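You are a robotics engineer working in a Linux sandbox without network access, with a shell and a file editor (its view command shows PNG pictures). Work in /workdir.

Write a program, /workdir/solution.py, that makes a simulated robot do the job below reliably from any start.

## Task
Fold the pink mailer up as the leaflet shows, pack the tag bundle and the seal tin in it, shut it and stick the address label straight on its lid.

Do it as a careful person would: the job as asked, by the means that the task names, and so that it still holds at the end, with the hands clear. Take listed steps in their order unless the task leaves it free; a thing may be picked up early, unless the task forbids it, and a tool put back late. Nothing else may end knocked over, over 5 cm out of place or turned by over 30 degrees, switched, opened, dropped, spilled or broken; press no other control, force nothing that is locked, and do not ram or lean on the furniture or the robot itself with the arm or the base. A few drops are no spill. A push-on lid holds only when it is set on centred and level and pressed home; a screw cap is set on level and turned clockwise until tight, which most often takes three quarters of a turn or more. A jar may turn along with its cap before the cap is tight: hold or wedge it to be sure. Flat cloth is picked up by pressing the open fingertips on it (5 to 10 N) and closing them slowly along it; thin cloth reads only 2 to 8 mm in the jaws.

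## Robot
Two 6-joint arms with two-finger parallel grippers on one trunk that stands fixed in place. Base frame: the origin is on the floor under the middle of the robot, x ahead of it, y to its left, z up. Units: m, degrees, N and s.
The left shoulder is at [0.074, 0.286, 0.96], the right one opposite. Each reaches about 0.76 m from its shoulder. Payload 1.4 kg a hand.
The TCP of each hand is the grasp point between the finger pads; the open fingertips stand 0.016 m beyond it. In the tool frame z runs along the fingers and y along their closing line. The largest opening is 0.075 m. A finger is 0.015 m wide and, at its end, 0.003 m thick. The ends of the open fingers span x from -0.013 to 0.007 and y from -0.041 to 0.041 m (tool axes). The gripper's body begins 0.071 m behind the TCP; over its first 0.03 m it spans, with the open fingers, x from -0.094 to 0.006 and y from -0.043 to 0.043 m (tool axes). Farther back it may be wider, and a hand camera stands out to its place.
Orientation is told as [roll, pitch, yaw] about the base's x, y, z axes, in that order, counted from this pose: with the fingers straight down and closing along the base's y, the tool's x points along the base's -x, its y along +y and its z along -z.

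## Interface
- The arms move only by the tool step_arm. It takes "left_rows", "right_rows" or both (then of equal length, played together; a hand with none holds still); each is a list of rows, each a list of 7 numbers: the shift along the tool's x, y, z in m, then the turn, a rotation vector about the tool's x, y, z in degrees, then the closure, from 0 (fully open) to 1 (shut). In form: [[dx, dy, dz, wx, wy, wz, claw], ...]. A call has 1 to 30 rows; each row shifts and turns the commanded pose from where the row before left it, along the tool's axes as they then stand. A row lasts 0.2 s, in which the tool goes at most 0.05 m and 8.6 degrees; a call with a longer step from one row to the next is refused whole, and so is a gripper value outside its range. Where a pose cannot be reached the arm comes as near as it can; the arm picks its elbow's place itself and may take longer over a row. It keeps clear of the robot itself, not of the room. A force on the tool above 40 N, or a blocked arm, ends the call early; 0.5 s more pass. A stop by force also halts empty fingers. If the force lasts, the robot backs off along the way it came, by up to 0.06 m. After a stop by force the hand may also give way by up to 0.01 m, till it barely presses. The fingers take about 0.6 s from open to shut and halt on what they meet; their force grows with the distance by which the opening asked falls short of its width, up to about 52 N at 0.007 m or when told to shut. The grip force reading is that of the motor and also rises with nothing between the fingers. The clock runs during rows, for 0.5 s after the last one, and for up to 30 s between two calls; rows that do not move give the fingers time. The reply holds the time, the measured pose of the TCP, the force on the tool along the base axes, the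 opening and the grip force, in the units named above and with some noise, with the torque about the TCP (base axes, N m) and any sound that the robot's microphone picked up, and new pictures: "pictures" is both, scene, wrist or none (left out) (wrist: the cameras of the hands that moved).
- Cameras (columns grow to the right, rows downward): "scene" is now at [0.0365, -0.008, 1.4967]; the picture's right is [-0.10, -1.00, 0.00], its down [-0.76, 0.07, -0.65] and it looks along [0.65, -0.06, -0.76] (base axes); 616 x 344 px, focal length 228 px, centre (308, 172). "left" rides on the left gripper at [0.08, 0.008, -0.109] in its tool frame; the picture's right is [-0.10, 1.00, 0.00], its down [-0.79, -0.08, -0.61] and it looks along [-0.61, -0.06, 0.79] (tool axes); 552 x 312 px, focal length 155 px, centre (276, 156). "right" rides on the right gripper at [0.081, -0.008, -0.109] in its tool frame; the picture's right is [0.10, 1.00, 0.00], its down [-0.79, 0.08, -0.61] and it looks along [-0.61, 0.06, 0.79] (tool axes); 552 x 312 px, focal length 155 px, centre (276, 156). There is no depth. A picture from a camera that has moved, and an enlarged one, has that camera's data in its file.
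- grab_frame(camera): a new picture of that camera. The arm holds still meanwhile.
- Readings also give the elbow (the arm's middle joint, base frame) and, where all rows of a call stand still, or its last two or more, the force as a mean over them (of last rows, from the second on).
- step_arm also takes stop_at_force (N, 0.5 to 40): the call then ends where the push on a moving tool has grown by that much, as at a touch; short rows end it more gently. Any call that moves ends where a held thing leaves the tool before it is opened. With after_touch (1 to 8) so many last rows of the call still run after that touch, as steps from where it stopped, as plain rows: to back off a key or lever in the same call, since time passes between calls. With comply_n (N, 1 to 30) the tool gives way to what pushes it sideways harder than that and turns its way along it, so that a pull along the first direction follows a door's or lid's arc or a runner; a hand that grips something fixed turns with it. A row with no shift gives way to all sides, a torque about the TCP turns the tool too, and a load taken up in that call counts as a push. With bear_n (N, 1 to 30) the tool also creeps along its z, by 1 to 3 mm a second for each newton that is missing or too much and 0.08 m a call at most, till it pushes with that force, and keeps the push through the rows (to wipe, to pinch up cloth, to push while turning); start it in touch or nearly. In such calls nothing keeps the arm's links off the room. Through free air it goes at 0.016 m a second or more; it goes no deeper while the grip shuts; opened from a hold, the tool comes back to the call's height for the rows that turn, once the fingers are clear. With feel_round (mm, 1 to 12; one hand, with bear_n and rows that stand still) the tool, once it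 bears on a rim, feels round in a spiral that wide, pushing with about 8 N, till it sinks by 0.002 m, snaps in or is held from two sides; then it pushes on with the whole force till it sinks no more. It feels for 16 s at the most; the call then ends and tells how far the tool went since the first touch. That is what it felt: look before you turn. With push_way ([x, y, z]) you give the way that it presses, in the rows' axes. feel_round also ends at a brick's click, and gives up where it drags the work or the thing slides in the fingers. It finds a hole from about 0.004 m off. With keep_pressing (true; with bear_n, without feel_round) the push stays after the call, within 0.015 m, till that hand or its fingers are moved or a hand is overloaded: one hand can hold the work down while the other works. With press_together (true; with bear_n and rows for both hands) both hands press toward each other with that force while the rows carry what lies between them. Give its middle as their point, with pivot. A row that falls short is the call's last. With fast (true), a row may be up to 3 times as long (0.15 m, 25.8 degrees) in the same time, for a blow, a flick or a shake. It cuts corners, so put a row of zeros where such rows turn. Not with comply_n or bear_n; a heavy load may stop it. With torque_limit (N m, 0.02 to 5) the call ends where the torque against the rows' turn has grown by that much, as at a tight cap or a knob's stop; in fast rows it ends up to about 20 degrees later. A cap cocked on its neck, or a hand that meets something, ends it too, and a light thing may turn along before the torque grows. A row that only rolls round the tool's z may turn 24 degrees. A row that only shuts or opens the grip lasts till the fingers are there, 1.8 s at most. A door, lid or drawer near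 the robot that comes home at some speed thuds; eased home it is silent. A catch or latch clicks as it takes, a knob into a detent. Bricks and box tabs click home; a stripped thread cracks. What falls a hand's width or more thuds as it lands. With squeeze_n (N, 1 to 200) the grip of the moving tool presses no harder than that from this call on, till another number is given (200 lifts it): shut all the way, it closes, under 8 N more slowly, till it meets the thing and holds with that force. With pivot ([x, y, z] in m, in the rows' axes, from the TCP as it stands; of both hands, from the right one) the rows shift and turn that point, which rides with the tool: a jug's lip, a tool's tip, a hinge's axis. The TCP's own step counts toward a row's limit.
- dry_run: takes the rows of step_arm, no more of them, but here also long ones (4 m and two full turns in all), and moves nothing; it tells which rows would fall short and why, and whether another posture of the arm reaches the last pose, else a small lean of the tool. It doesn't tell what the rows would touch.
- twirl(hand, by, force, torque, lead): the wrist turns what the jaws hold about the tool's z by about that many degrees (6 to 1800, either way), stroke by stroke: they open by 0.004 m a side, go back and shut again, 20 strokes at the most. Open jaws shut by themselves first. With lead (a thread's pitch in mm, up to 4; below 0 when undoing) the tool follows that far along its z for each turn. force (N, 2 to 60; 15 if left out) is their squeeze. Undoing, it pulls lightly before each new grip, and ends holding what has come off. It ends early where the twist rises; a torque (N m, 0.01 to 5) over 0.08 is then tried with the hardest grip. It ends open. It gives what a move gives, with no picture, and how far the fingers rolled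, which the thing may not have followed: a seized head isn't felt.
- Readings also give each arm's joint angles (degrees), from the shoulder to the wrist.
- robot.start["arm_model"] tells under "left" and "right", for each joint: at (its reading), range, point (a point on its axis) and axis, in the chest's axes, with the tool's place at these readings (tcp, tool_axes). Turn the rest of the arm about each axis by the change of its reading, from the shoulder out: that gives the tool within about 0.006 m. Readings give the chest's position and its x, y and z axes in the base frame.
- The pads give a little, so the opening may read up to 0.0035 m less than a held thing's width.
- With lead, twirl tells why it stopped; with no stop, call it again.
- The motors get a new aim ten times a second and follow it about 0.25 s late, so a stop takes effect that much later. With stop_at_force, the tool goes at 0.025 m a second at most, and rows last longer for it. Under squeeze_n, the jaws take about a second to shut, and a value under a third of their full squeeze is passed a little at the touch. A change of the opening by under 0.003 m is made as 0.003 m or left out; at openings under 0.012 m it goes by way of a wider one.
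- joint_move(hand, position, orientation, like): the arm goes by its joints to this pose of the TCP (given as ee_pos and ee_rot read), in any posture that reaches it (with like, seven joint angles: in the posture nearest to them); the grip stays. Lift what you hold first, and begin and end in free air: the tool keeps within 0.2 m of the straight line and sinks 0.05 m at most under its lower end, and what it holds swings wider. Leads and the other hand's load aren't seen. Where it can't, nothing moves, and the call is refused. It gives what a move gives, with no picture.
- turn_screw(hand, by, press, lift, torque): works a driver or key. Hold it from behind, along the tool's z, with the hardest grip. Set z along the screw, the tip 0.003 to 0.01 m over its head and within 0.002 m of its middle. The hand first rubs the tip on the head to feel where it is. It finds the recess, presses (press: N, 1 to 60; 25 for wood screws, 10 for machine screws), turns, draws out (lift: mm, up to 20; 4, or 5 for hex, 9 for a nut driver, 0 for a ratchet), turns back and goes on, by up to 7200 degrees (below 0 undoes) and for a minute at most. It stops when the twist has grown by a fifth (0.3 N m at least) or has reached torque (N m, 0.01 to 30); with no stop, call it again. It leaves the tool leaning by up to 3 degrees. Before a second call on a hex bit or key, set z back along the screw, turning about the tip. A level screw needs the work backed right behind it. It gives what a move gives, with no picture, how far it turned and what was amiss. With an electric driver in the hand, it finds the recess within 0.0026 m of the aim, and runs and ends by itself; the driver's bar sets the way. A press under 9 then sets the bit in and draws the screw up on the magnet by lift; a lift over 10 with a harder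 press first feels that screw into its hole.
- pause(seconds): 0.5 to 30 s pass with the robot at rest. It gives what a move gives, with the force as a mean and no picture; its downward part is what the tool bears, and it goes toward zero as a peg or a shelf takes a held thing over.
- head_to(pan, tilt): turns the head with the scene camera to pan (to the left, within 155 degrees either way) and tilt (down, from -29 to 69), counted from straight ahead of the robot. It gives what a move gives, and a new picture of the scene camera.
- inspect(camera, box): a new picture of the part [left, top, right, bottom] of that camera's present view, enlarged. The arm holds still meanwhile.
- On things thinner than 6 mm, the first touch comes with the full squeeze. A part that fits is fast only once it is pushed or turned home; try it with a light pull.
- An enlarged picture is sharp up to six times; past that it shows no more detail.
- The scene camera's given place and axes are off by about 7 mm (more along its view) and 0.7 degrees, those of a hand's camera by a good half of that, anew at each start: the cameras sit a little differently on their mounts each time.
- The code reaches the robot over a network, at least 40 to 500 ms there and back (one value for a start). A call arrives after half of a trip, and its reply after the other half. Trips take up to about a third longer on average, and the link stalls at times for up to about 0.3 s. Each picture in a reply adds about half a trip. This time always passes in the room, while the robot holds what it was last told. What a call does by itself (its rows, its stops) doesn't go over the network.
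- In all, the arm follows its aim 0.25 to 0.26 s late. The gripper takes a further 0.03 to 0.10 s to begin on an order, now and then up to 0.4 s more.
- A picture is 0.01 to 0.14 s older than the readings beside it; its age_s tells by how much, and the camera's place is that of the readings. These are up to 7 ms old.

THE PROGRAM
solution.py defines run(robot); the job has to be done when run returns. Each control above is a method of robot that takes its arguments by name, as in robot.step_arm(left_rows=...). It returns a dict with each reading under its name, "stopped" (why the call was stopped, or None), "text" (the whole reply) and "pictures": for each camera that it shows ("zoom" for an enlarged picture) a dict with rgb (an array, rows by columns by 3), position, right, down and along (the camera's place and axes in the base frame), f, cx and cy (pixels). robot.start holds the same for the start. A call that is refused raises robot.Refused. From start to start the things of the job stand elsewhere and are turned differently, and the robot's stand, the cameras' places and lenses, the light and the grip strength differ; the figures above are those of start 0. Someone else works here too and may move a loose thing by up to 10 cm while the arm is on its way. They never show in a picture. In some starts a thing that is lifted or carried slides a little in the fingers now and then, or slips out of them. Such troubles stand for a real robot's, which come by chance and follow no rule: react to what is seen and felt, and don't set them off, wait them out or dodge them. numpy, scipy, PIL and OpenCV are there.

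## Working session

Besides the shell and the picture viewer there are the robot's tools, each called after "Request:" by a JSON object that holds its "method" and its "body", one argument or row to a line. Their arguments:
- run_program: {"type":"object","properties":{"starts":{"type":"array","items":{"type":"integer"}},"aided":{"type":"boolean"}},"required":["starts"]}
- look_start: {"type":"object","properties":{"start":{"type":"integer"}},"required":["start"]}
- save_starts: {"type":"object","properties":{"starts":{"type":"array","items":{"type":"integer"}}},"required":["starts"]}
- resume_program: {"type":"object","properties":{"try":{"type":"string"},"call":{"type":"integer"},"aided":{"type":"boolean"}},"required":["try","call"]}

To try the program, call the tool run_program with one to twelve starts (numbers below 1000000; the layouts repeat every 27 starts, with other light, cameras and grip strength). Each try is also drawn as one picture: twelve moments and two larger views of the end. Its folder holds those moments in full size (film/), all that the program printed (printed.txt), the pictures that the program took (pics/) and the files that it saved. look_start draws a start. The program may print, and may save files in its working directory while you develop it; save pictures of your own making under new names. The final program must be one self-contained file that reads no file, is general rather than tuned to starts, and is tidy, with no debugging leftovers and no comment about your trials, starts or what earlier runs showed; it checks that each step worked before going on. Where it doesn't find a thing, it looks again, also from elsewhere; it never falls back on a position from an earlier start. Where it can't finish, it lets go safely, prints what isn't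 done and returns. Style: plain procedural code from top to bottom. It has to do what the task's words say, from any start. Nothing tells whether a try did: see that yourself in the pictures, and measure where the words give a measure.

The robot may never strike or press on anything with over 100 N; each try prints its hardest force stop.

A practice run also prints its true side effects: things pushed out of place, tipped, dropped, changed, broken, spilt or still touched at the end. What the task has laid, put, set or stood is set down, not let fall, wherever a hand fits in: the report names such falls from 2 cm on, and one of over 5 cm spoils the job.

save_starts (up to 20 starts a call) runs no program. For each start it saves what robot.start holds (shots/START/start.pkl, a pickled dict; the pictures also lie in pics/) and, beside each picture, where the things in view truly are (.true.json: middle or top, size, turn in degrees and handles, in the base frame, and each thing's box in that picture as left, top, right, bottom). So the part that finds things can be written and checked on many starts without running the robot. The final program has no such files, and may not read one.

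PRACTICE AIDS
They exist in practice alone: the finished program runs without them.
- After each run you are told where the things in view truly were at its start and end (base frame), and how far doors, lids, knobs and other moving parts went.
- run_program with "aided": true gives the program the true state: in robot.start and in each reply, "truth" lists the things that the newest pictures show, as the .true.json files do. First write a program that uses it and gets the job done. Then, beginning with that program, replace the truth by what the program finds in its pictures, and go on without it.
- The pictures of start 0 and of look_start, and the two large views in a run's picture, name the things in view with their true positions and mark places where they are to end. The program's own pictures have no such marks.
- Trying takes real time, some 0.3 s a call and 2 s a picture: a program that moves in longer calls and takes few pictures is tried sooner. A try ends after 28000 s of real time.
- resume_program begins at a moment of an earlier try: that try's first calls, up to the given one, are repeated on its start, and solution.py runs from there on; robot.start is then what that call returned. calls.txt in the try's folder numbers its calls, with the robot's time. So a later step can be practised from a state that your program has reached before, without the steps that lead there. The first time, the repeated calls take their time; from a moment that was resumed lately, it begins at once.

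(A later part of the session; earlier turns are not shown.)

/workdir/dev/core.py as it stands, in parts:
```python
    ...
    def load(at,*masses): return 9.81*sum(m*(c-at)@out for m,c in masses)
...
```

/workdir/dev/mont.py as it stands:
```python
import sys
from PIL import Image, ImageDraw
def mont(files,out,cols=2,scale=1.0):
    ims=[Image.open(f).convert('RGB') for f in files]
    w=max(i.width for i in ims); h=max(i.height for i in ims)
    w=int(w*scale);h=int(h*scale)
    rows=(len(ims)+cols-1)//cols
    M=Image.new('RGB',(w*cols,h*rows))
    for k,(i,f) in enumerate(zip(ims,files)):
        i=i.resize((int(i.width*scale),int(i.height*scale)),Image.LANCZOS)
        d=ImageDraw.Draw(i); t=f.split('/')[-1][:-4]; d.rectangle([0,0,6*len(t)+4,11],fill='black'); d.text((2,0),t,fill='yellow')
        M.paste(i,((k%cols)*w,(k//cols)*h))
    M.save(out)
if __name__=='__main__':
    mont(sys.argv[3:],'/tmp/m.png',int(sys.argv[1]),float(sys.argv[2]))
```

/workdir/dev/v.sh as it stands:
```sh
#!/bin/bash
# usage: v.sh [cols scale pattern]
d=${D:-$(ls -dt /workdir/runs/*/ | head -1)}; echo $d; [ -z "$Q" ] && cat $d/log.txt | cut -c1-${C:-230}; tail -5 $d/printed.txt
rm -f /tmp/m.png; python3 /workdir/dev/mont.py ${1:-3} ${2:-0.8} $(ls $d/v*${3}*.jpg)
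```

```bash
cd /workdir; cat dev/vis.py dev/devtools.py dev/x0.py dev/ears.py dev/sides.py dev/off.py; for f in e26 e28 e34 e35 e36; do echo "--- $f"; cat dev/$f.py; done
```

```text
TABLE=0.750; CARD=0.0015
def mirrored(half): return half+[(-x,y) for x,y in half[::-1]]
PANELS={}
def add_panel(name,parent,at,axis,poly,free):
    PANELS[name]=dict(parent=parent,at=np.array([*at,0])/1000.,axis=np.array([*axis,0.]),poly=np.c_[np.array(poly,float),np.zeros(len(poly))]/1000.,free=free)
add_panel('base',None,(0,0),(1,0),[(85.8,-56),(85.8,56),(-85.8,56),(-85.8,-56)],[])
add_panel('front','base',(0,-56),(-1,0),mirrored([(83.5,-56),(83.5,-113.3),(11.2,-113.3),(8.6,-107.2),(4.2,-103.9)]),range(1,8))
add_panel('back','base',(0,56),(1,0),mirrored([(83.5,56),(83.5,113.8)]),[])
add_panel('lid','back',(0,113.8),(1,0),mirrored([(78,113.8),(78,223.4)]),[])
add_panel('tuck','lid',(0,223.4),(1,0),mirrored([(73.3,223.4),(73.3,255),(71.6,263),(66.8,270.6),(60,275.5),(51.5,277.3)]),range(0,11))
for s,k in ((1,'R'),(-1,'L')):
    def sided(poly,t=1): return [(s*x,t*y) for x,y in poly]
    ear=[(83.5,58.5),(135.3,58.5),(135.3,96.3),(110.5,110.7),(83.5,112.2)]
    add_panel('fear'+k,'front',(s*83.5,0),(0,-s),sided(ear,-1),range(4))
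    add_panel('bear'+k,'back',(s*83.5,0),(0,-s),sided(ear),range(4))
    add_panel('outer'+k,'base',(s*85.8,0),(0,-s),sided([(85.8,-56.8),(143.8,-56.8),(143.8,56.8),(85.8,56.8)]),[0,2])
    add_panel('top'+k,'outer'+k,(s*143.8,0),(0,-s),sided([(143.8,-54),(148.6,-53.5),(148.6,53.5),(143.8,54)]),[0,2])
    add_panel('inner'+k,'top'+k,(s*148.6,0),(0,-s),sided([(148.6,-53.5),(205.3,-50.7),(205.3,50.7),(148.6,53.5)]),range(3))
    add_panel('wing'+k,'lid',(s*78,0),(0,-s),sided([(78,115),(93,121.3),(102.5,128.5),(113,140.5),(127.4,163),(127.4,202),(78,219.8)]),range(6))
NAMES=list(PANELS)
def frames(box):
    F={}
    for n,P in PANELS.items():
        if P['parent'] is None: F[n]=(box['R'],box['p']); continue
        R,t=F[P['parent']]; H=turn(P['axis'],box.get(n,0))
        F[n]=(R@H,t+R@(P['at']-H@P['at']))
    return F
def flat_box(x,y,yaw): return dict(p=np.array([x,y,TABLE+CARD/2]),R=turn((0,0,1),yaw))
def camera(pic):
    return dict(p=np.array(pic['position'],float),R=Rot.from_matrix(np.array([pic['right'],pic['down'],pic['along']]).T).as_matrix(),f=pic['f'],c=np.array([pic['cx'],pic['cy']])-0.5,rgb=pic['rgb'])
def project(cam,X):
    d=(X-cam['p'])@cam['R']
    return cam['c']+cam['f']*d[...,:2]/np.maximum(d[...,2:],1e-3)
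def ground(cam,uv,z):
    d=np.concatenate([(np.asarray(uv,float)-cam['c'])/cam['f'],np.ones(np.shape(uv)[:-1]+(1,))],-1)@cam['R'].T
    return cam['p']+d*((z-cam['p'][2])/d[...,2:])
def classes(rgb):
    a=cv2.GaussianBlur(rgb.astype('f4'),(0,0),0.7); r,g,b=a[...,0],a[...,1],a[...,2]
    rg=(r-g)/(r+g+20); bg=(b-g)/(b+g+20)
    lit=np.clip((r-45)/20,0,1)
    pink=np.clip((rg-0.04)/0.05,0,1)*np.clip((bg+0.16)/0.14,0,1)*lit
    wood=np.clip((rg-0.04)/0.05,0,1)*np.clip((-0.02-bg)/0.14,0,1)*lit
    return pink,wood
def edge_samples(step):
    S=[]
    for k,(n,P) in enumerate(PANELS.items()):
        poly=P['poly']; area=np.cross(poly,np.roll(poly,-1,0))[:,2].sum()
        for i in range(len(poly)):
            a,b=poly[i],poly[(i+1)%len(poly)]; L=np.linalg.norm(b-a); m=int(round(L/step)); t=(b-a)/L
            out=np.sign(area)*np.array([t[1],-t[0],0])
            S+=[(k,*(a+(b-a)*(j+0.5)/m),*t,*out) for j in range(m)]
    S=np.array(S); return S[:,0].astype(int),S[:,1:4],S[:,4:7],S[:,7:10]
SAMPLES=edge_samples(0.005)
def placed(box):
    F=frames(box); k,X,T,O=SAMPLES
    R=np.array([F[n][0] for n in NAMES])[k]; t=np.array([F[n][1] for n in NAMES])[k]
    return np.einsum('nij,nj->ni',R,X)+t,R
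def silhouette(box,cam,shape):
    m=np.zeros(shape[:2],'u1')
    for n,(R,t) in frames(box).items():
        X=PANELS[n]['poly']@R.T+t
        if ((X-cam['p'])@cam['R'][:,2]).min()>0.01: cv2.fillPoly(m,[np.round(project(cam,X)*16).astype('i4')],1,shift=4)
    return m
def sample(img,uv): return map_coordinates(img,[uv[...,1],uv[...,0]],order=1,cval=0.0)
def match_outline(box,cam,reach):
    if 'pink' not in cam: cam['pink'],cam['wood']=classes(cam['rgb'])
    X,R=placed(box); k,_,T,O=SAMPLES; N=R[:,:,2]
    lift=N*np.sign(np.sum(N*(cam['p']-X),1))[:,None]*CARD/2; X=X+lift
    uv=project(cam,X); t=project(cam,X+1e-3*np.einsum('nij,nj->ni',R,T))-uv; o=project(cam,X+1e-3*np.einsum('nij,nj->ni',R,O))-uv
    n=np.c_[t[:,1],-t[:,0]]; n/=np.linalg.norm(n,axis=1,keepdims=True)+1e-9; n*=np.sign(np.sum(n*o,1))[:,None]
    H,W=cam['pink'].shape; sil=silhouette(box,cam,(H,W)).astype('f4')
    depth=(X-cam['p'])@cam['R'][:,2]
    ok=(depth>0.03)&(uv[:,0]>3)&(uv[:,0]<W-4)&(uv[:,1]>3)&(uv[:,1]<H-4)&(sample(sil,uv+2.5*n)<0.1)&(sample(sil,uv+5*n)<0.1)&(sample(sil,uv-2.5*n)>0.9)
    i=np.flatnonzero(ok); s=np.arange(-reach-4,reach+4.1,0.5)
    P=uv[i,None]+s[None,:,None]*n[i,None]; pk=sample(cam['pink'],P); wd=sample(cam['wood'],P)
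    cp=np.cumsum(pk,1); cw=np.cumsum(wd,1); j=np.arange(8,len(s)-8)
    score=(cp[:,j]-cp[:,j-7])/7*(cw[:,j+7]-cw[:,j])/7
    b=np.argmax(score*(1-0.3*(s[j]/reach)**2),1); q=score[np.arange(len(i)),b]; b=j[b]
    win=b[:,None]+np.arange(-5,6); rows=np.arange(len(i))[:,None]
    frac=pk[rows,win]/(pk[rows,win]+wd[rows,win]+1e-3)
    off=s[b]-2.75+0.5*frac.sum(1)
    good=q>0.4; i=i[good]
    return dict(i=i,uv=uv[i]+off[good,None]*n[i],n=n[i],lift=lift[i],tried=int(ok.sum()))
def fit(make,x,sigma,reaches,prior=None):
    x=np.array(x,float); sigma=np.array(sigma,float); x0=x.copy() if prior is None else prior
    for reach in reaches:
        box,cams=make(x); M=[match_outline(box,c,reach) for c in cams]
        def resid(x):
            box,cams=make(x); X=placed(box)[0]
            return np.concatenate([np.sum((project(c,X[m['i']]+m['lift'])-m['uv'])*m['n'],1) for c,m in zip(cams,M)])
        r=resid(x); J=np.array([(resid(x+np.eye(len(x))[k]*sigma[k]*0.01)-r)/0.01 for k in range(len(x))]).T
        d=np.zeros(len(x))
        for scale in (max(reach/2,1),max(reach/4,0.8),max(reach/8,0.6)):
            w=1/(1+((r+J@d)/scale)**2)**2/ max(scale,1.5)**2
            A=J.T@(J*w[:,None])+np.eye(len(x)); d=-np.linalg.solve(A,J.T@(w*r)+(x-x0)/sigma)
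        x=x+d*sigma
    e=r+J@d
    return x,dict(n=int((abs(e)<1.2).sum()),tried=sum(m['tried'] for m in M),rms=float(np.median(abs(e))) if len(e) else 9,sd=np.sqrt(np.diag(np.linalg.inv(A)))*sigma,M=M)
def moved(cam,x,about):
    Q=rv(x[3:6]); return dict(cam,R=Q@cam['R'],p=about+Q@(cam['p']-about)+x[:3])
def draw(box,cam,M=None,k=2):
    im=cv2.resize(np.ascontiguousarray(cam['rgb']),None,fx=k,fy=k,interpolation=cv2.INTER_CUBIC)
    for n,(R,t) in frames(box).items():
        X=PANELS[n]['poly']@R.T+t
        if ((X-cam['p'])@cam['R'][:,2]).min()>0.01: cv2.polylines(im,[np.round(((project(cam,X)+0.5)*k-0.5)*16).astype('i4')],True,(0,255,0),1,cv2.LINE_AA,4)
    if M:
        for u in M['uv']: cv2.circle(im,tuple(np.round((u+0.5)*k-0.5).astype(int)),1,(0,0,255),-1)
    return im
import pickle,base64,copy,time,os
from PIL import Image
np.set_printoptions(precision=4,suppress=True,linewidth=170)
DEV=dict(n=0,states={},pic=0)
def log(*a):
    with open('log.txt','a') as f: print('[%d]'%DEV['n'],*a,file=f)
class Counted:
    def __init__(s,robot): s._r=robot; s.start=robot.start; s.Refused=robot.Refused
    def __getattr__(s,name):
        def call(**kw):
            r=getattr(s._r,name)(**kw); DEV['n']+=1
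            if isinstance(r,dict):
                if 'truth' in r and r.get('pictures'): DEV['truth']=r['truth']
                if r.get('sound') or r.get('heard') or any(w in r['text'] for w in ('click','thud','crack','sound','heard')): log('  SOUND',[l for l in r['text'].split('\n') if any(w in l for w in ('click','thud','crack','sound','heard'))])
            return r
        return call
def mark(tag):
    st={k:v for k,v in S.items() if k not in('robot','r')}; st['r']={k:v for k,v in S['r'].items() if k not in ('pictures','truth')}
    with open('mark_%s.pkl'%tag,'wb') as f: pickle.dump((DEV['n'],st),f)
    log('MARK',tag,DEV['n'])
def restore(robot,blob):
    n,st=pickle.loads(base64.b64decode(blob)); S.update(st); S['robot']=robot; DEV['n']=n
def show(h,tag=''):
    p,R=where(h); g=S[h]['goal']; r=S['r']; b=S.get('box',dict(R=np.eye(3),p=np.zeros(3)))
    log(tag,h,'tip',((p-b['p'])@b['R']*1000).round(1),'err',((p-g[0])@b['R']*1000).round(1),'F',(np.array(r[h+'_ft_force'])@b['R']).round(1),'gap',r[h+'_finger_gap'],'q',read_q(h).round())
TN={'front':'front wall','back':'back wall','lid':'lid','tuck':'tuck flap'}
for k,w in (('L','left'),('R','right')): TN.update({'fear'+k:w+' front ear','bear'+k:w+' back ear','outer'+k:w+' outer wall','top'+k:w+' wall top','inner'+k:w+' inner wall','wing'+k:w+' lid wing'})
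def truth(tag=''):
    T={t['name'].replace('pink mailer ',''):t for t in DEV.get('truth',[])}; s=''
    if 'pink mailer' in T: m=T['pink mailer']; s+='%s %d t%s | '%(' '.join('%d'%round(1000*v) for v in m['centre']),m['yaw'],m['tilt'])
    log('   T',tag,s+' '.join('%s %.0f'%(k,T[n]['now']) for k,n in TN.items() if n in T and abs(T[n]['now'])>0.5))
    DEV['T']=T; return T
def save(im,tag):
    DEV['pic']+=1; Image.fromarray(np.ascontiguousarray(im)).save('v%03d_%02d_%s.jpg'%(DEV['n'],DEV['pic'],tag),quality=88)
CALS={'left':[-0.0683, 0.5226, -1.417, 0.4635, 0.0662, 2.3595, 0.0003, 0.0004, -0.0006, 0.2715, 0.5747, 0.0307, 0.1602, 0.5395, 0.8909, -0.2518],
'right':[1.1784, -0.6413, 0.0474, -2.4869, -2.6436, 2.2348, -0.0029, -0.0006, -0.0078, 0.0862, 0.1709, 0.0624, 0.3335, -0.0056, 0.6651, -0.1357]}
def B(x,y,z): b=S['box']; return b['p']+b['R']@np.array([x,y,z])/1000-[0,0,CARD/2]
def BR(z,x): return S['box']['R']@aimed(z,x)
def lean(t,az): t,az=np.radians([t,az]); return np.array([np.sin(t)*np.cos(az),np.sin(t)*np.sin(az),-np.cos(t)])
def dirn(az): return np.array([np.cos(np.radians(az)),np.sin(np.radians(az)),0])
def zoom_at(X,w,tag,cam='scene'):
    c=S['scene']; u,v=project(c,X); h=w*344/616
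    r=S['robot'].inspect(camera=cam,box=[int(u-w),int(v-h),int(u+w),int(v+h)]); save(r['pictures']['zoom']['rgb'],tag); truth(tag)
def peek(h,tag,w=110):
    u,v=290,150; hh=w*312/552
    r=S['robot'].inspect(camera=h,box=[int(max(0,u-w)),int(max(0,v-hh)),int(min(552,u+w)),int(min(312,v+hh))]); save(r['pictures']['zoom']['rgb'],tag); truth(tag)
def setup(robot):
    begin(robot)
    for h in HANDS: S[h]['cal']=np.array(CALS[h]); S[h]['goal']=where(h)
    S['box']=flat_box(0.428,0.124,-103)
    r=robot.head_to(pan=12,tilt=58); S['scene']=camera(r['pictures']['scene'])
def retruth(h='left'):
    m=[t for t in DEV['truth'] if t['name']=='pink mailer'][0]; S['box'].update(flat_box(*m['centre'][:2],m['yaw']))
def PP(name,pt,**ang):
    R,t=frames(dict(S['box'],**ang))[name]; return R@(np.array(pt,float)/1000)+t
def tipoff(R,n,claw):
    V=np.array([[x,y,0] for x in (-0.005,0.006) for y in ((-0.003,0.003) if claw==1 else (0,))])@R.T
    return V[np.argmax(V@n)]@n*n
def press(h,p,R,F=6,claw=1):
    move(**{h:[(p+[0,0,0.012],R,claw)]}); settle(h,tries=1); move(**{h:[(p,R,claw),(p,R,claw,[0,0,-F/2]),(p,R,claw,[0,0,-F])]},step=0.006)
def up(h,z=0.1,claw=None):
    p=S[h]['goal'][0]; move(**{h:[(p,None,claw),(p*[1,1,0]+[0,0,TABLE+z],None,claw)]})
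def over(h,p,R,claw,z=0.12):
    move(**{h:[(p*[1,1,0]+[0,0,TABLE+z],R,claw)]},by_joints=True)
def lowest(R): return min((R@[x,0,0])[2] for x in (-0.005,0.006))
def BV(*v): return S['box']['R']@np.array(v,float)
LOOKS=[]
def look(tag='',w=100,z=70):
    c=S['scene']; u,v=project(c,B(0,10,z)); h=w*344/616
    r=S['robot'].inspect(camera='scene',box=[int(u-w),int(v-h),int(u+w),int(v+h)]); pic=r['pictures']['zoom']; save(pic['rgb'],tag); T=truth(tag); b=S['box']
    if 'pink mailer' in T:
        m=T['pink mailer']; b.update(flat_box(*m['centre'][:2],m['yaw']))
        if m['centre'][2]>0.754: b.update(p=np.array(m['centre']),R=b['R']@turn(X,-m['tilt']))
    for k,n in TN.items():
        if n in T: b[k]=T[n]['now']
    pickle.dump(dict(pic=pic,box=dict(b),truth=DEV['truth'],r={k:v for k,v in r.items() if k not in('pictures','truth')}),open('look%03d_%s.pkl'%(DEV['n'],tag),'wb'))
    return T
def room0():
    from scipy.ndimage import distance_transform_edt
    m=np.ones((200,280),'u1'); px=lambda P:np.array([((y+0.7)/0.005,x/0.005) for x,y in P],'i4')
    cv2.fillPoly(m,[px([(0.71,0.25),(0.6,0.62),(1,0.7),(1,-0.7),(0.8,-0.7),(0.78,0.2)])],0); cv2.fillPoly(m,[px([(0.418,-0.127),(0.58,-0.18),(0.48,-0.483),(0.32,-0.43)])],0)
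    S['free']=distance_transform_edt(m)*0.005; S['edge']=np.array([1,0,0,0.26])
    S['room']=np.r_[thick(np.array([(0.476+x,-0.223+y,0.8) for x in (-0.035,0.035) for y in (-0.035,0.035)]),0.045),thick(np.array([(0.73+0.3*(0.25-y)+0.3*(z-0.75),y,z) for y in np.arange(0.25,0.6,0.04) for z in (0.77,0.82,0.87,0.92,0.97)]),0.02)]
def back_over(go=True): return fold('left','back',[('back',-70,102),('lid',-60,135)],166,[(130,0),(150,0),(170,0)],go)
def back_ear(hand,go=True,top=135):
    box=S['box']; s=-SIDE[hand]; name='bear'+'LR'[s>0]; other=OTHER[hand]; rest=box['back']; held=dict(box,back=80); spots=[(name,s*120,y) for y in (75,)]
    c,plan=plan_fold(hand,name,spots,top,held); box['back']=80; c2,o=plan_prop(other,[-s*x for x in (10,30,50)],80,np.r_[sweep(hand,plan['way']+plan['leave']),plan['swept'],raised(card(box,[n for n in NAMES if n not in ('back',*branch('lid'))])),S['room']])
    c,plan=plan_fold(hand,name,spots,top,held,things=sweep(other,[o])); told(name,c,plan); log('  prop',round(c2,2),rel(*o)); box['back']=rest
    if not go: return
    prop(other,*o); box['back']=80; enter(hand,plan); bend(hand,plan); box[name]=set_by(top); park(hand); unprop(other); box['back']=rest
def front_ear(hand,go=True,top=128):
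    box=S['box']; s=-SIDE[hand]; name='fear'+'LR'[s>0]; other=OTHER[hand]; held=dict(box,front=80); spots=[(name,s*120,-85)]
    c,plan=plan_fold(hand,name,spots,top,held); c2,o=plan_grip(other,[-s*x for x in (-20,25,40)],np.r_[sweep(hand,plan['way']+plan['leave']),plan['swept'],raised(card(box,branch('back'))),S['room']])
    c,plan=plan_fold(hand,name,spots,top,held,things=sweep(other,[on_wall(box,o[1][0],32,80,*o[1][1:],1)])); told(name,c,plan); log('  grip',round(c2,2),o[1])
    if not go: return
    grip(other,*o); wall_to(other,80); enter(hand,plan); bend(hand,plan); box[name]=set_by(top); park(hand)
def seen(tag,**guess):
    S['box'].update(guess); park(); look(tag); mark(tag)
def straddle(box,s,upper,lean,gap,push,y=0,front=22):
    R=box['R']@turn(Y,s*lean)@turn(X,front)@turn(Z,90)@DOWN; down=np.array([np.cos(np.radians(lean)),0,-np.sin(np.radians(lean))])
    return spot(box,'base',*(np.array([upper[0],y,upper[1]])+down*gap/2)*[s,1,1]),R,float(np.clip(1-gap/75,0,1)),box['R']@[s*push[0],0,push[1]]
def side_way(box,s,r=38):
    way=[]
    for a,gap in ((14,0),(26,0),(40,0),(52,0),(64,35),(77,65),(90,65)):
        c,n=np.array([np.cos(np.radians(a)),np.sin(np.radians(a))]),np.array([-np.sin(np.radians(a)),np.cos(np.radians(a))])
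        way.append(straddle(box,s,[85.8,0]+c*(63+r)-n*3,55,gap,n*1.7,np.interp(a,[14,52],[-30,-5])))
    for roll in (20,40,60,80,100,120,140,160,180):
        a=np.radians(90+roll); c,n=np.array([np.cos(a),np.sin(a)]),np.array([-np.sin(a),np.cos(a)])
        inner=[85.8,58]+4.8*np.array([-np.sin(np.radians(roll/2)),np.cos(np.radians(roll/2))])+c*r-n; span=np.array([87,58-r])-inner
        push=n*0.16/r*1000; push[0]-=max(0,0.19-0.16*(1+58/r*np.cos(np.radians(roll))))/(58-r)*1000
        way.append(straddle(box,s,inner,min(55,np.degrees(np.arctan2(-span[1],span[0]))),min(np.linalg.norm(span),65+roll/8)*(roll<180),push,-5))
    return way
def side(hand,first,second,go=True):
    box=S['box']; s=-SIDE[hand]; k='LR'[s>0]; other=OTHER[hand]; x,lean,flip=S['grip']
    boxes=[dict(box,front=90,**dict(zip('pR',between((first['p'],first['R']),(second['p'],second['R']),a)))) for a in (0,0.1,0.4,0.7,1)]
    way=[side_way(b,s)[n] for n,b in enumerate(boxes)]; tip,R=way[0][:2]; held=[(*on_wall(b,x,32,90,lean,flip,1),-6*Z) for b in boxes]
    entry=[(tip+first['R']@[s*0.032,0,z],R,1) for z in (0.03,-0.012)]+[(tip-0.012*Z,R,1)]; lifted=tipped(boxes[0],22,front=68)
    if not go:
        why(hand,entry+way+side_way(boxes[-1],s)[5:],S['room']); why(other,held+[on_wall(lifted,x,32,68,lean,flip,1)]); return
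    wall_to(other,75,3); wall_to(other,68,0,tipped(box,12)); wall_to(other,68,0,lifted); box.update(lifted)
    travel(hand,*entry[0]); move(step=0.012,**{hand:entry[1:]+[way[0][:3]]}); wall_to(other,90,6,boxes[0])
    move(step=0.012,**{hand:way,other:held}); wall_to(other,91,14,boxes[-1]); box.update(boxes[-1]); look('down'); mark('i'+k)
def roll(hand):
    box=S['box']; s=-SIDE[hand]; way=side_way(box,s)
    follow(hand,way[4:],4,every=2); peek(hand,'shut',130)
def upright(hand):
    box=S['box']; s=-SIDE[hand]; a0=box['back']-6; angles=np.linspace(a0,97,3)
    c,plan=plan_push(hand,[('lid',s*x,y) for x,y in ((65,200),(65,150))],[dict(box,back=a) for a in angles],[0,0.03,0.08],0,things=around(hand)); told('upright',c,plan)
    enter(hand,plan); move(step=0.012,hold=10,**{hand:plan['way']}); zoom_at(B(0,30,60),100,'upright'); move(**{hand:plan['leave']}); box['back']=88; park(hand)
import sys,time
for p in ('core','vis','devtools','plan','x0')+tuple(sys.argv[1:]): exec(open('/workdir/dev/%s.py'%p).read())
log=print
def why(hand,way,things=None):
    print('  reach',[int(reachable(hand,*p[:2])) for p in way]); print('  head',[int(1000*headroom(hand,*p[:3])) for p in way])
    if things is not None: print('  gap',[int(1000*gap(hand,*p[:3],things[k] if isinstance(things,list) else things)) for k,p in enumerate(way)])
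    k=np.argmin([reachable(hand,*p[:2]) for p in way]); print('  worst q',k,joints(hand,way[k][0]-way[k][1]@TIP,way[k][1]))
--- e26
def plan_seesaw(inside):
    flat=dict(S['box']); up=tipped(flat,-21,-inside)
    c,plan=plan_fold('left','back',[('lid',x,y) for y in (165,145) for x in (-85,-70)],112,dict(flat,back=36))
    c2,o=plan_hold('right',[(x,-103) for x in (35,-35)],np.r_[sweep('left',plan['enter']+plan['way'][:1]),raised(card(up)),S['room']])
    c3,o3=plan_hold('right',[(50,-25),(70,-25),(70,-40)],taken('left',plan))
    log(c,plan['more'],rel(*plan['way'][0][:2]),'press',c2,rel(*o),'hold',c3,rel(*o3))
    return flat,up,plan,o,o3
def between(a,b,share):
    return dict(a,p=a['p']+share*(b['p']-a['p']),R=a['R']@rv(share*rvec(a['R'].T@b['R'])))
def plan_shove(home):
    box=S['box']; states=[between(box,home,s) for s in np.linspace(0,1,4)]; options=[]; y=56+4/np.tan(np.radians(box['back']))-1
    for hand in HANDS:
        for lean in (0,15):
            R=turn(X,lean)@turn(Z,90)@DOWN
            def at(s,y,z): return spot(s,'base',0,y-6,z),s['R']@R,0
            way=[at(box,y-12,50),at(box,y-12,4)]+[at(s,y,4) for s in states]+[at(states[-1],y-10,4),at(states[-1],y-15,50)]
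            options.append((strain(hand,way)+lean/50,(hand,way)))
    c,(hand,way)=best(options,lambda o,limit:crowding(o[0],o[1],S['room'])); log('shove',hand,c); return hand,way,states[-1]
def plan_tip():
    flat=dict(S['box']); top=flat['back']-8; states=[tipped(flat,t,back=top if t else flat['back']) for t in np.linspace(0,top,5)]
    c,plan=plan_push('left',[('lid',x,y) for y in (190,160) for x in (-40,0)],states,states[-1],[0,0.03,0.03,0.03,0.3],-1)
    log('tip',c,plan['more'],rel(*plan['way'][0][:2])); return plan,states[-1]
def plan_handle():
    now=dict(S['box']); t0=now['back']; flat=level(now)
    states=[tipped(flat,t,front=f) for t,f in ((t0,15),(t0,80-t0),(t0*0.66,85-t0*0.66),(t0*0.33,90-t0*0.33),(0,90))]
    c,way=plan_pinch('right','front',[(x,-88,az) for az in (0,20,35) for x in (40,55)],states,around('left')[:0]); log('pinch',c,rel(*way[1][:2])); return c,way,states
def run(robot):
    robot=Counted(robot); restore(robot,BLOB); box=S['box']
    flat,up,plan,(tip,R),o3=plan_seesaw(box['p'][0]-0.243)
    travel('right',tip+0.03*Z,R,1); move(right=(tip+0.006*Z,R,1)); settle('right',tries=2)
    move(step=0.003,hold=2,right=(tip-0.011*Z,R,1,-1.5*Z))
    box.update(up); enter('left',plan); zoom_at(B(0,30,40),110,'under')
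    move(step=0.004,right=(tip+0.02*Z,R,1)); box.update(tipped(flat,-16,-0.07)); zoom_at(B(0,30,40),110,'rest')
    travel('right',o3[0]+0.04*Z,o3[1],1); box.update(flat,back=36); hold('right',*o3); bend('left',plan); box['back']=60; back_off('right'); park(); look('free')
    hand,way,state=plan_shove(flat_box(0.39,0.13,-80)); travel(hand,*way[0]); move(step=0.012,**{hand:way[1:]}); box.update(state); park(); look('shoved'); mark('b')
    plan,state=plan_tip(); enter('left',plan); move(step=0.015,left=plan['way']); box.update(state); look('tipped'); c,way,states=plan_handle(); assert c<10
    travel('right',*way[0]); move(right=way[1]); move(hold=2,right=way[2]); peek('right','pinch',200); move(right=way[3]); back_off('left',0.06); park('left')
    move(step=0.012,hold=15,right=way[4:7]); peek('right','down',200); move(hold=2,right=way[7]); move(right=way[8]); box.update(states[-1],front=50); park(); look('home'); mark('c')
--- e28
def gripping(box,x,z,lean,flip,claw,up=0):
    R=box['R']@turn(X,lean[1])@turn(Y,lean[0])@turn(Z,flip)@DOWN
    return spot(box,'base',x,-56,z+up),R,claw
def plan_handle(hand,home):
    now=S['box']; t0=now['back']; flat=level(now); options=[]; things=around(hand)
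    edge=(spot(now,'front',0,-113.3)-flat['p'])@flat['R']*1000; t1=np.degrees(np.arcsin((edge[2]-57)/112))
    for x in (45,-45):
        for sideways in (0,15,30,45):
            for flip in (0,180):
                def at(box,y,z,claw): return spot(box,'base',x,y,z),box['R']@turn(Y,-sideways*SIDE[hand])@turn(Z,flip)@DOWN,claw
                way=[at(flat,edge[1]+13,edge[2]+25,0.3),at(flat,edge[1]+13,edge[2]-28,0.3),at(flat,edge[1]+13,edge[2]-28,1)]
                way+=[at(home,56-112*np.cos(t),112*np.sin(t)+29,1) for t in np.radians(np.linspace(t1,0,4))]+[at(home,-56,29,0.3),at(home,-62,85,0.3)]
                options.append((strain(hand,way)+sideways/60+(x*SIDE[hand]>0)/2,way))
    c,way=best(options,lambda way,limit:crowding(hand,way[:3],things)+crowding(hand,way[3:],S['room'])); log('handle',c,rel(*way[1][:2])); return way
def run(robot):
    robot=Counted(robot); restore(robot,BLOB); box=S['box']
    for t in (35,50,65):
        R=turn(Z,-30)@turn(Y,t)@turn(Z,90)@DOWN; p0,R0=S['right']['cmd']; rows=[]; q0=joints('right',p0,R0)[0]; q1=joints('right',np.array([0.21,0.1,0.735])-R@TIP,R)[0]
        for tip,Q in [tip_pose('right',q0+a*(q1-q0)) for a in (0.25,0.5,0.75)]+[(np.array([0.21-0.005*k,0.1,0.735]),R) for k in range(27)]:
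            p=tip-Q@TIP; rows.append([*map(float,R0.T@(p-p0)),*map(float,rvec(R0.T@Q)),1.]); p0,R0=p,Q
        log(t,robot.dry_run(right_rows=rows)['text'][:300],[int(1000*headroom('right',np.array([0.21-0.005*(k-4),0.1,0.735]),R,1)) for k in (10,15,20,25,30)])
    home=flat_box(0.39,0.13,-80); way=plan_handle('right',home)
    travel('right',*way[0]); move(right=way[1]); move(hold=2,right=way[2]); peek('right','pinch',200)
    move(step=0.012,hold=15,right=way[3:7]); peek('right','down',200); move(hold=2,right=way[7]); move(right=way[8]); box.update(home,front=50); park(); look('home'); mark('c')
    fold('left','back',[('lid',x,y) for y in (150,135) for x in (-50,0,-70)],158,[(40,-15),(55,-15),(55,-25)],until=103); park(); look('back2'); mark('d')
    fold('right','front',[('front',x,-98) for x in (55,30)],158,[(-40,15),(-60,15),(-80,15),(-100,15)],until=103); park(); look('front2'); mark('e')
--- e34
def run(robot):
    robot=Counted(robot); restore(robot,BLOB); box=S['box']; way=side_way(box,1)
    follow('right',way[4:7],2,every=3); robot.pause(seconds=4); move(right=[w[:3] for w in way[5:1:-1]]); back_off('right'); box.update(outerR=48,back=78)
    upright('right'); look('up'); way=side_way(box,1); travel('right',way[2][0]-0.04*way[2][1][:,2],*way[2][1:3]); move(right=way[2][:3]); mark('k')
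    follow('right',way[3:9],4,every=2); peek('right','40',130)
    for k in (9,11,13):
        follow('right',way[k:k+2],4,every=2); peek('right','r%d'%k,130)
    mark('j'); load=S['right']['load']*0.7
    for c in (0.85,1):
        move(hold=4,right=(*way[-1][:2],c,load)); peek('right','c%.2f'%c,130); show('right')
    for F in (20,):
        move(hold=14,right=(None,None,1,load-F*Z)); peek('right','F%d'%F,130)
    move(hold=3,right=(None,None,0.7,load)); peek('right','open',130)
--- e35
def rolled(hand,way,load=None):
    if load is None: follow(hand,way[:-1],3,every=2); load=S[hand]['load']
    move(hold=4,**{hand:(*way[-1][:2],0.85,0.7*load)}); move(hold=4,**{hand:(None,None,1,0.6*load)}); peek(hand,'shut',130)
    move(hold=3,**{hand:[(None,None,1),(None,None,0.65)]}); peek(hand,'open',130); back_off(hand,0.07)
def run(robot):
    robot=Counted(robot); restore(robot,BLOB); box=S['box']; way=side_way(box,1)
    rolled('right',way[3:]); park('right'); ungrip('left'); box.update(outerR=90,topR=82,innerR=98,fearR=90,bearR=90); seen('k',front=86)
    station=dict(box,**flat_box(0.385,0.15,-90)); way=side_way(station,-1)
    c,o=plan_grip('right',(25,40),np.r_[sweep('left',side_way(box,-1)),raised(card(box,[n for n in NAMES if n not in ('front','fearL')])),S['room']]); log('grip',c,o[1]); grip('right',*o); a=box['front']
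    wall_to('right',a,0,dict(box,p=box['p']+0.02*Z)); lifted=dict(station,p=station['p']+0.04*Z); wall_to('right',a,0,lifted); box.update(lifted); zoom_at(B(0,0,30),100,'lifted')
    tip,R=way[0][:2]; entry=[(tip+station['R']@[-0.032,0,z],R,1) for z in (0.03,-0.012)]+[(tip-0.012*Z,R,1)]
    travel('left',*entry[0]); move(step=0.012,left=entry[1:]+[way[0][:3]]); wall_to('right',88,14,station); box.update(station); look('down'); mark('l')
    rolled('left',side_way(box,-1)); park('left'); ungrip('right'); box.update(outerL=90,topL=82,innerL=98,fearL=90,bearL=90); seen('m',front=86)
--- e36
def run(robot):
    robot=Counted(robot); restore(robot,BLOB); box=S['box']
    R=stance(box,5,-15,0); tip=spot(box,'base',83,0,59.5)
    travel('right',tip+0.04*Z,R,1); move(right=(tip+0.006*Z,R,1)); settle('right',tries=2); zoom_at(B(60,0,40),60,'over')
    for F in (2,5,10,20):
        move(hold=8,right=(tip,R,1,-F*Z)); peek('right','F%d'%F,130); show('right')
    back_off('right'); peek('right','off',130); robot.pause(seconds=25); peek('right','later',130); park(); look('k'); mark('k')
```

View /workdir/start0/pics/000_scene.png

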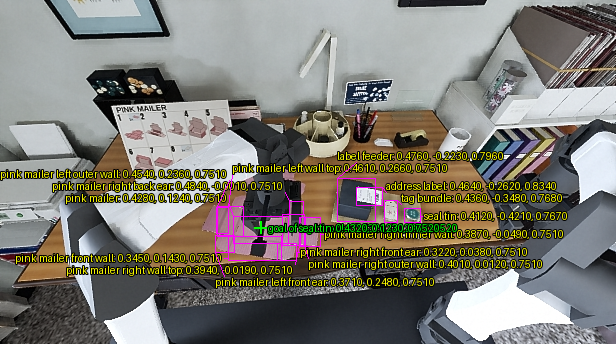

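```bash
cd /workdir; ls runs | tail -8; for r in 049 050 051 052; do echo == $r; cut -c1-190 runs/${r}_start0/log.txt | grep -v ' f (' | head -30; done; ls; ls /tmp/*.png 2>/dev/null
```

```text
045_start0
046_start0
047_start0
048_start0
049_start0
050_start0
051_start0
052_start0
== 049
[173] upright 1.99 L144 [13, 7, 1] [3.8, 1.1, 0.1] (64,117,131 l9,-2 x-2,-10) (65,80,142 l8,-2 x-2,-10) (64,44,143 l6,-1 x-2,-10)
[178]    T upright 387 176 751 -80 t0 | front 89 back 92 lid 6 tuck -5 fearL 85 bearL 79 wingL 14 bearR 88 topR 1 innerR 1 wingR 6
[181]    T up 387 175 751 -80 t0 | front 89 back 85 lid 1 fearL 85 bearL 79 wingL 14 fearR 86 bearR 82 outerR 43 topR 1
[183] MARK k 183
[187]    T 40 387 175 751 -80 t0 | front 89 back 82 lid 1 fearL 85 bearL 79 wingL 14 fearR 90 bearR 90 outerR 90 topR 33 innerR 14 wingR 2
[189]    T r9 387 175 751 -80 t0 | front 89 back 82 lid 1 fearL 85 bearL 79 wingL 14 fearR 90 bearR 90 outerR 90 topR 65 innerR 44 wingR 2
[191]    T r11 387 175 751 -80 t0 | front 89 back 83 lid 1 fearL 85 bearL 79 wingL 14 fearR 90 bearR 90 outerR 90 topR 78 innerR 57 wingR 2
[192]   STOP stopped in row 4 (right hand): the held thing left the tool; the commanded pose is now the measured one []
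[194]    T r13 388 177 751 -79 t0 | front 89 back 84 lid 1 fearL 85 bearL 79 wingL 14 fearR 90 bearR 89 outerR 89 topR 89 innerR 76 wingR 2
[194] MARK j 194
[195]   STOP stopped in row 3 (right hand): the held thing left the tool; the commanded pose is now the measured one []
[197]    T c0.85 388 180 751 -79 t0 | front 89 back 84 lid 1 fearL 84 bearL 79 wingL 14 fearR 90 bearR 91 outerR 90 topR 79 innerR 100 wingR 1
[197]  right tip [72.  -9.1  9.7] err [ -8.   -4.1 -10.3] F [ 9.9 -5.6 -1.7] gap 0.0118 q [ 51.  58. -26.  43. -10.  37.]
[199]    T c1.00 388 182 751 -79 t0 | front 89 back 84 lid 1 fearL 84 bearL 79 fearR 90 bearR 90 outerR 90 topR 80 innerR 100 wingR 1
[199]  right tip [73.4 -9.   9.7] err [ -6.6  -4.  -10.3] F [ 5.8 -2.1 -0.4] gap 0.0056 q [ 51.  58. -27.  44. -10.  37.]
[201]    T F20 388 182 751 -79 t0 | front 89 back 84 lid 1 fearL 84 bearL 79 fearR 90 bearR 90 outerR 90 topR 81 innerR 100 wingR 1
[203]    T open 388 182 751 -79 t0 | front 89 back 84 lid 1 fearL 84 bearL 79 fearR 90 bearR 90 outerR 90 topR 80 innerR 99 wingR 1
== 050
[195]   STOP stopped in row 3 (right hand): the held thing left the tool; the commanded pose is now the measured one []
[196] ['stopped', 'text', 't', 'left_ee_pos', 'left_ee_rot', 'left_ft_force', 'left_mean force', 'left_torque', 'left_finger_gap', 'left_grasp_force', 'left_joint angles', 'left_elbow', 'rig
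[196]  0.0961, 0.7771]
right_ee_rot: [1.1, -17.5, 12.7]
right_ft_force: [-4.2, -9.3, -0.8]
right_mean force: [-4.31, -10.95, -1.72]
right_torque: [-0.08, 0.04, 0.02]
right_finger_gap: 0.0118
right_grasp_force: 1.9
right_joint angles: [51.0, 58.4, 0.0, 63.3, 43.7, 99.9, 36.8]
right_elbow: [0.2139, -0.1099, 1.098]
right joints allow a turn about the tool's z of: [80.0, 0.0]
chest position: [0.0001, 0.0002, 0.96]
chest axes: [[1.0, 0.0, 0.0], [0.0, 1.0, 0.0], [0.0, 0.0, 1.0]]
head pan, tilt: [11.9, 57.9]
[199]    T shut 388 181 751 -79 t0 | front 89 back 84 lid 1 fearL 84 bearL 79 fearR 90 bearR 90 outerR 90 topR 80 innerR 101 wingR 1
[201]    T open 389 181 751 -79 t0 | front 89 back 84 lid 1 fearL 84 bearL 79 fearR 90 bearR 90 outerR 90 topR 79 innerR 100 wingR 1
[208]    T k 421 161 751 -79 t0 | front 83 back 84 tuck -1 fearL 84 bearL 79 topL 1 innerL 1 wingL 14
[208] MARK k 208
[208] grip 1.4468354552780074 (25, np.int64(45), 180)
[215]    T lifted 383 149 794 -91 t0 | front 83 back 84 fearL 84 bearL 79 fearR 90 bearR 89 outerR 90 topR 79 innerR 100 wingR 1
[219]    T down 379 146 751 -91 t0 | front 88 back 83 fearL 84 bearL 79 outerL 1 topL 1 fearR 90 bearR 90 outerR 90 topR 79 innerR 100
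[219] MARK l 219
[230]    T shut 384 143 751 -92 t0 | front 89 back 83 lid -1 fearL 84 bearL 80 outerL 1 wingL 16 fearR 90 bearR 90 outerR 90 topR 79 innerR 100
[232]    T open 384 144 751 -92 t0 | front 89 back 83 lid -2 fearL 84 bearL 80 outerL 1 topL 1 wingL 14 fearR 90 outerR 90 topR 79 innerR 100
[239]    T m 393 146 751 -90 t0 | front 83 back 83 lid -1 tuck -1 fearL 84 bearL 80 topL 1 wingL 14
[239] MARK m 239
== 051
[192]    T shut 388 176 751 -79 t0 | front 89 back 84 lid 1 fearL 84 bearL 79 fearR 90 bearR 90 outerR 90 topR 75 innerR 105 wingR 2
[194]    T open 388 176 751 -79 t0 | front 89 back 84 lid 1 fearL 84 bearL 79 fearR 90 bearR 90 outerR 90 topR 73 innerR 106 wingR 2
[201]    T k 394 176 751 -80 t0 | front 83 back 84 lid 1 tuck -1 fearL 84 bearL 79 wingL 14
[201] MARK k 201
[201] grip 2.064436383694681 (25, np.int64(45), 180)
[209]    T lifted 383 151 785 -90 t1 | front 82 back 83 lid 1 fearL 84 bearL 79 fearR 88 bearR 88 outerR 80 topR 46 innerR 68 wingR 1
[213]    T down 399 156 758 -90 t6 | front 76 back 73 fearL 84 bearL 79 outerL 9 topL 6 innerL 6 fearR 82 bearR 77 outerR 52 topR 44 innerR 60
[213] MARK l 213
[224]    T shut 408 151 756 -89 t5 | front 78 back 75 fearL 90 bearL 90 outerL 90 topL 48 innerL 127 wingL 14 fearR 82 outerR 51 topR 45 innerR 59
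[226]    T open 409 153 755 -89 t4 | front 78 back 76 fearL 89 bearL 89 outerL 90 topL 34 innerL 110 wingL 14 fearR 82 outerR 51 topR 45 innerR 59
[227]   STOP stopped in row 4 (left hand): the held thing left the tool; the commanded pose is now the measured one []
[234]    T m 416 152 751 -84 t0 | front 52 back 76 tuck -1 fearL 85 bearL 80 outerL 47 innerL 71 wingL 14
[234] MARK m 234
== 052
[206]    T over 394 176 751 -80 t0 | front 83 back 84 lid 1 tuck -1 fearL 84 bearL 79 fearR 90 bearR 90 outerR 90 topR 73 innerR 105 wingR 1
[208]    T F2 394 176 751 -80 t0 | front 83 back 84 lid 1 tuck -1 fearL 84 bearL 79 fearR 90 bearR 90 outerR 90 topR 72 innerR 61 wingR 1
[208]  right tip [85.7 -0.3 58.2] err [ 2.7 -0.3 -1.3] F [-1.   0.4  5. ] gap 0.0 q [ 53.  58. -36.  56.  -4. -49.]
[210]    T F5 394 176 751 -80 t0 | front 83 back 84 lid 1 tuck -1 fearL 84 bearL 79 fearR 90 bearR 89 outerR 89 topR 73 innerR 61 wingR 1
[210]  right tip [86.1 -0.7 57.5] err [ 3.1 -0.7 -2. ] F [ 0.6 -2.   7.1] gap 0.0 q [ 53.  58. -36.  56.  -4. -49.]
[212]    T F10 394 176 751 -80 t0 | front 83 back 84 lid 1 tuck -1 fearL 84 bearL 79 fearR 89 bearR 89 outerR 89 topR 78 innerR 61 wingR 1
[212]  right tip [86.1 -1.1 56.4] err [ 3.1 -1.1 -3.1] F [ 0.1  0.1 10. ] gap 0.0 q [ 53.  59. -36.  56.  -4. -49.]
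[214]    T F20 394 176 751 -80 t0 | front 83 back 84 lid 1 tuck -1 fearL 84 bearL 79 fearR 89 bearR 89 outerR 89 topR 81 innerR 61 wingR 1
[214]  right tip [86.3 -1.2 56.2] err [ 3.3 -1.2 -3.3] F [ 0.  -0.9 10.1] gap 0.0 q [ 53.  59. -36.  56.  -4. -49.]
[216]    T off 394 176 751 -80 t0 | front 52 back 84 lid 1 tuck -1 fearL 84 bearL 79 fearR 82 bearR 82 outerR 51 topR 42 innerR 56 wingR 1
[218]    T later 394 176 751 -80 t0 | front 52 back 84 lid 1 tuck -1 fearL 84 bearL 79 fearR 82 bearR 82 outerR 51 topR 42 innerR 56 wingR 1
[220]    T k 394 176 751 -80 t0 | front 52 back 84 lid 1 tuck -1 fearL 84 bearL 79 wingL 14
[220] MARK k 220
dev
pics
runs
shots
solution.py
start0
/tmp/m.png
/tmp/s10.png
/tmp/s11.png
/tmp/s12.png
/tmp/s16.png
/tmp/s17.png
/tmp/s2.png
/tmp/s22.png
/tmp/s26.png
/tmp/s3.png
/tmp/s4.png
/tmp/s6.png
/tmp/s7.png
```

```bash
cd /workdir; python3 - <<'E'
import pickle,glob
f=sorted(glob.glob('runs/051_start0/look*.pkl'))[0]
d=pickle.load(open(f,'rb'))
for t in d['truth']: print(t)
E
ls runs/051_start0 runs/052_start0; cat runs/052_start0/*.txt | tail -30 | cut -c1-250
```

```text
{'name': 'pink mailer', 'centre': [0.394, 0.176, 0.751], 'size': [0.171, 0.112, 0.002], 'yaw': -80.0, 'tilt': 0, 'foot_top_z': [0.75, 0.752]}
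{'name': 'tag bundle', 'centre': [0.436, -0.348, 0.768], 'size': [0.076, 0.042, 0.017], 'yaw': -18.0, 'tilt': 0, 'foot_top_z': [0.759, 0.776]}
{'name': 'pink mailer inside', 'top': [0.398, 0.177, 0.752], 'size': [0.132, 0.086], 'yaw': -80.0}
{'name': 'address label', 'centre': [0.464, -0.262, 0.834], 'size': [0.06, 0.085, 0.0], 'yaw': -18.0, 'tilt': 0, 'foot_top_z': [0.833, 0.835]}
{'name': 'pink mailer left lid wing', 'centre': [0.439, 0.284, 0.865], 'handles': [[0.432, 0.303, 0.877]], 'moves': 'turns', 'axis': [0.09, 0.02, 1.0], 'pivot': [0.447, 0.264, 0.862], 'now': 14.0, 'shut_open': [90.0, 0.0]}
{'name': 'pink mailer left inner wall', 'centre': [0.364, 0.351, 0.751], 'handles': [[0.36, 0.371, 0.751]], 'moves': 'turns', 'axis': [0.99, 0.17, 0.0], 'pivot': [0.369, 0.323, 0.751], 'now': -0.0, 'shut_open': [90.0, 0.0]}
{'name': 'pink mailer left wall top', 'centre': [0.369, 0.32, 0.751], 'moves': 'turns', 'axis': [0.99, 0.17, 0.0], 'pivot': [0.369, 0.318, 0.751], 'now': 0.0, 'shut_open': [90.0, 0.0]}
{'name': 'pink mailer left front ear', 'centre': [0.345, 0.255, 0.781], 'handles': [[0.364, 0.26, 0.78]], 'moves': 'turns', 'axis': [0.13, 0.02, -0.99], 'pivot': [0.321, 0.248, 0.78], 'now': 84.5, 'shut_open': [90.0, 0.0]}
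{'name': 'pink mailer left outer wall', 'centre': [0.374, 0.289, 0.751], 'moves': 'turns', 'axis': [0.99, 0.17, 0.0], 'pivot': [0.379, 0.261, 0.751], 'now': 0.1, 'shut_open': [90.0, 0.0]}
{'name': 'pink mailer left back ear', 'centre': [0.413, 0.269, 0.781], 'handles': [[0.394, 0.269, 0.779]], 'moves': 'turns', 'axis': [0.11, 0.02, 0.99], 'pivot': [0.438, 0.268, 0.78], 'now': 79.4, 'shut_open': [90.0, 0.0]}
{'name': 'pink mailer tuck flap', 'centre': [0.469, 0.189, 0.944], 'handles': [[0.471, 0.19, 0.962]], 'moves': 'turns', 'axis': [0.17, -0.99, 0.0], 'pivot': [0.466, 0.189, 0.918], 'now': -1.3, 'shut_open': [90.0, 0.0]}
{'name': 'swap goods board', 'centre': [0.45, -0.305, 0.754], 'size': [0.17, 0.32, 0.009], 'yaw': -18.0, 'tilt': 0, 'foot_top_z': [0.75, 0.759]}
{'name': 'pink mailer lid', 'centre': [0.46, 0.188, 0.863], 'moves': 'turns', 'axis': [0.17, -0.99, 0.0], 'pivot': [0.455, 0.187, 0.809], 'now': 0.7, 'shut_open': [90.0, 0.0]}
{'name': 'label feeder', 'centre': [0.476, -0.223, 0.796], 'size': [0.12, 0.118, 0.075], 'yaw': -18.0, 'tilt': 0, 'foot_top_z': [0.759, 0.834]}
{'name': 'pink mailer front wall', 'centre': [0.335, 0.166, 0.779], 'moves': 'turns', 'axis': [-0.17, 0.99, 0.0], 'pivot': [0.339, 0.167, 0.751], 'now': 82.7, 'shut_open': [90.0, 0.0]}
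{'name': 'pink mailer back wall', 'centre': [0.452, 0.186, 0.78], 'moves': 'turns', 'axis': [0.17, -0.99, 0.0], 'pivot': [0.449, 0.186, 0.751], 'now': 83.8, 'shut_open': [90.0, 0.0]}
runs/051_start0:
calls.txt
film
film.png
log.txt
look201_k.pkl
look213_down.pkl
look234_m.pkl
mark_k.pkl
mark_l.pkl
mark_m.pkl
pics
printed.txt
solution.py
v192_01_shut.jpg
v194_02_open.jpg
v201_03_k.jpg
v209_04_lifted.jpg
v213_05_down.jpg
v224_06_shut.jpg
v226_07_open.jpg
v234_08_m.jpg

runs/052_start0:
calls.txt
film
film.png
log.txt
look220_k.pkl
mark_k.pkl
pics
printed.txt
solution.py
v206_01_over.jpg
v208_02_F2.jpg
v210_03_F5.jpg
v212_04_F10.jpg
v214_05_F20.jpg
v216_06_off.jpg
v218_07_later.jpg
v220_08_k.jpg
204 494.9 s step_arm
205 495.9 s step_arm
206 496.1 s inspect
207 498.7 s step_arm
208 499.0 s inspect
209 501.6 s step_arm
210 501.8 s inspect
211 504.5 s step_arm
212 504.7 s inspect
213 507.3 s step_arm
214 507.5 s inspect
215 509.2 s step_arm
216 509.4 s inspect
217 535.2 s pause
218 535.4 s inspect
219 540.9 s step_arm
220 541.1 s inspect
[206]    T over 394 176 751 -80 t0 | front 83 back 84 lid 1 tuck -1 fearL 84 bearL 79 fearR 90 bearR 90 outerR 90 topR 73 innerR 105 wingR 1
[208]    T F2 394 176 751 -80 t0 | front 83 back 84 lid 1 tuck -1 fearL 84 bearL 79 fearR 90 bearR 90 outerR 90 topR 72 innerR 61 wingR 1
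[208]  right tip [85.7 -0.3 58.2] err [ 2.7 -0.3 -1.3] F [-1.   0.4  5. ] gap 0.0 q [ 53.  58. -36.  56.  -4. -49.]
[210]    T F5 394 176 751 -80 t0 | front 83 back 84 lid 1 tuck -1 fearL 84 bearL 79 fearR 90 bearR 89 outerR 89 topR 73 innerR 61 wingR 1
[210]  right tip [86.1 -0.7 57.5] err [ 3.1 -0.7 -2. ] F [ 0.6 -2.   7.1] gap 0.0 q [ 53.  58. -36.  56.  -4. -49.]
[212]    T F10 394 176 751 -80 t0 | front 83 back 84 lid 1 tuck -1 fearL 84 bearL 79 fearR 89 bearR 89 outerR 89 topR 78 innerR 61 wingR 1
[212]  right tip [86.1 -1.1 56.4] err [ 3.1 -1.1 -3.1] F [ 0.1  0.1 10. ] gap 0.0 q [ 53.  59. -36.  56.  -4. -49.]
[214]    T F20 394 176 751 -80 t0 | front 83 back 84 lid 1 tuck -1 fearL 84 bearL 79 fearR 89 bearR 89 outerR 89 topR 81 innerR 61 wingR 1
[214]  right tip [86.3 -1.2 56.2] err [ 3.3 -1.2 -3.3] F [ 0.  -0.9 10.1] gap 0.0 q [ 53.  59. -36.  56.  -4. -49.]
[216]    T off 394 176 751 -80 t0 | front 52 back 84 lid 1 tuck -1 fearL 84 bearL 79 fearR 82 bearR 82 outerR 51 topR 42 innerR 56 wingR 1
[218]    T later 394 176 751 -80 t0 | front 52 back 84 lid 1 tuck -1 fearL 84 bearL 79 fearR 82 bearR 82 outerR 51 topR 42 innerR 56 wingR 1
[220]    T k 394 176 751 -80 t0 | front 52 back 84 lid 1 tuck -1 fearL 84 bearL 79 wingL 14
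[220] MARK k 220
```

```bash
cd /workdir; ls runs/001_start0/pics runs/002_start0/pics runs/003_start0/pics 2>/dev/null | head -70; D=runs/051_start0/ Q=1 dev/v.sh 3 0.9 >/dev/null
```

```text
(no output)
```

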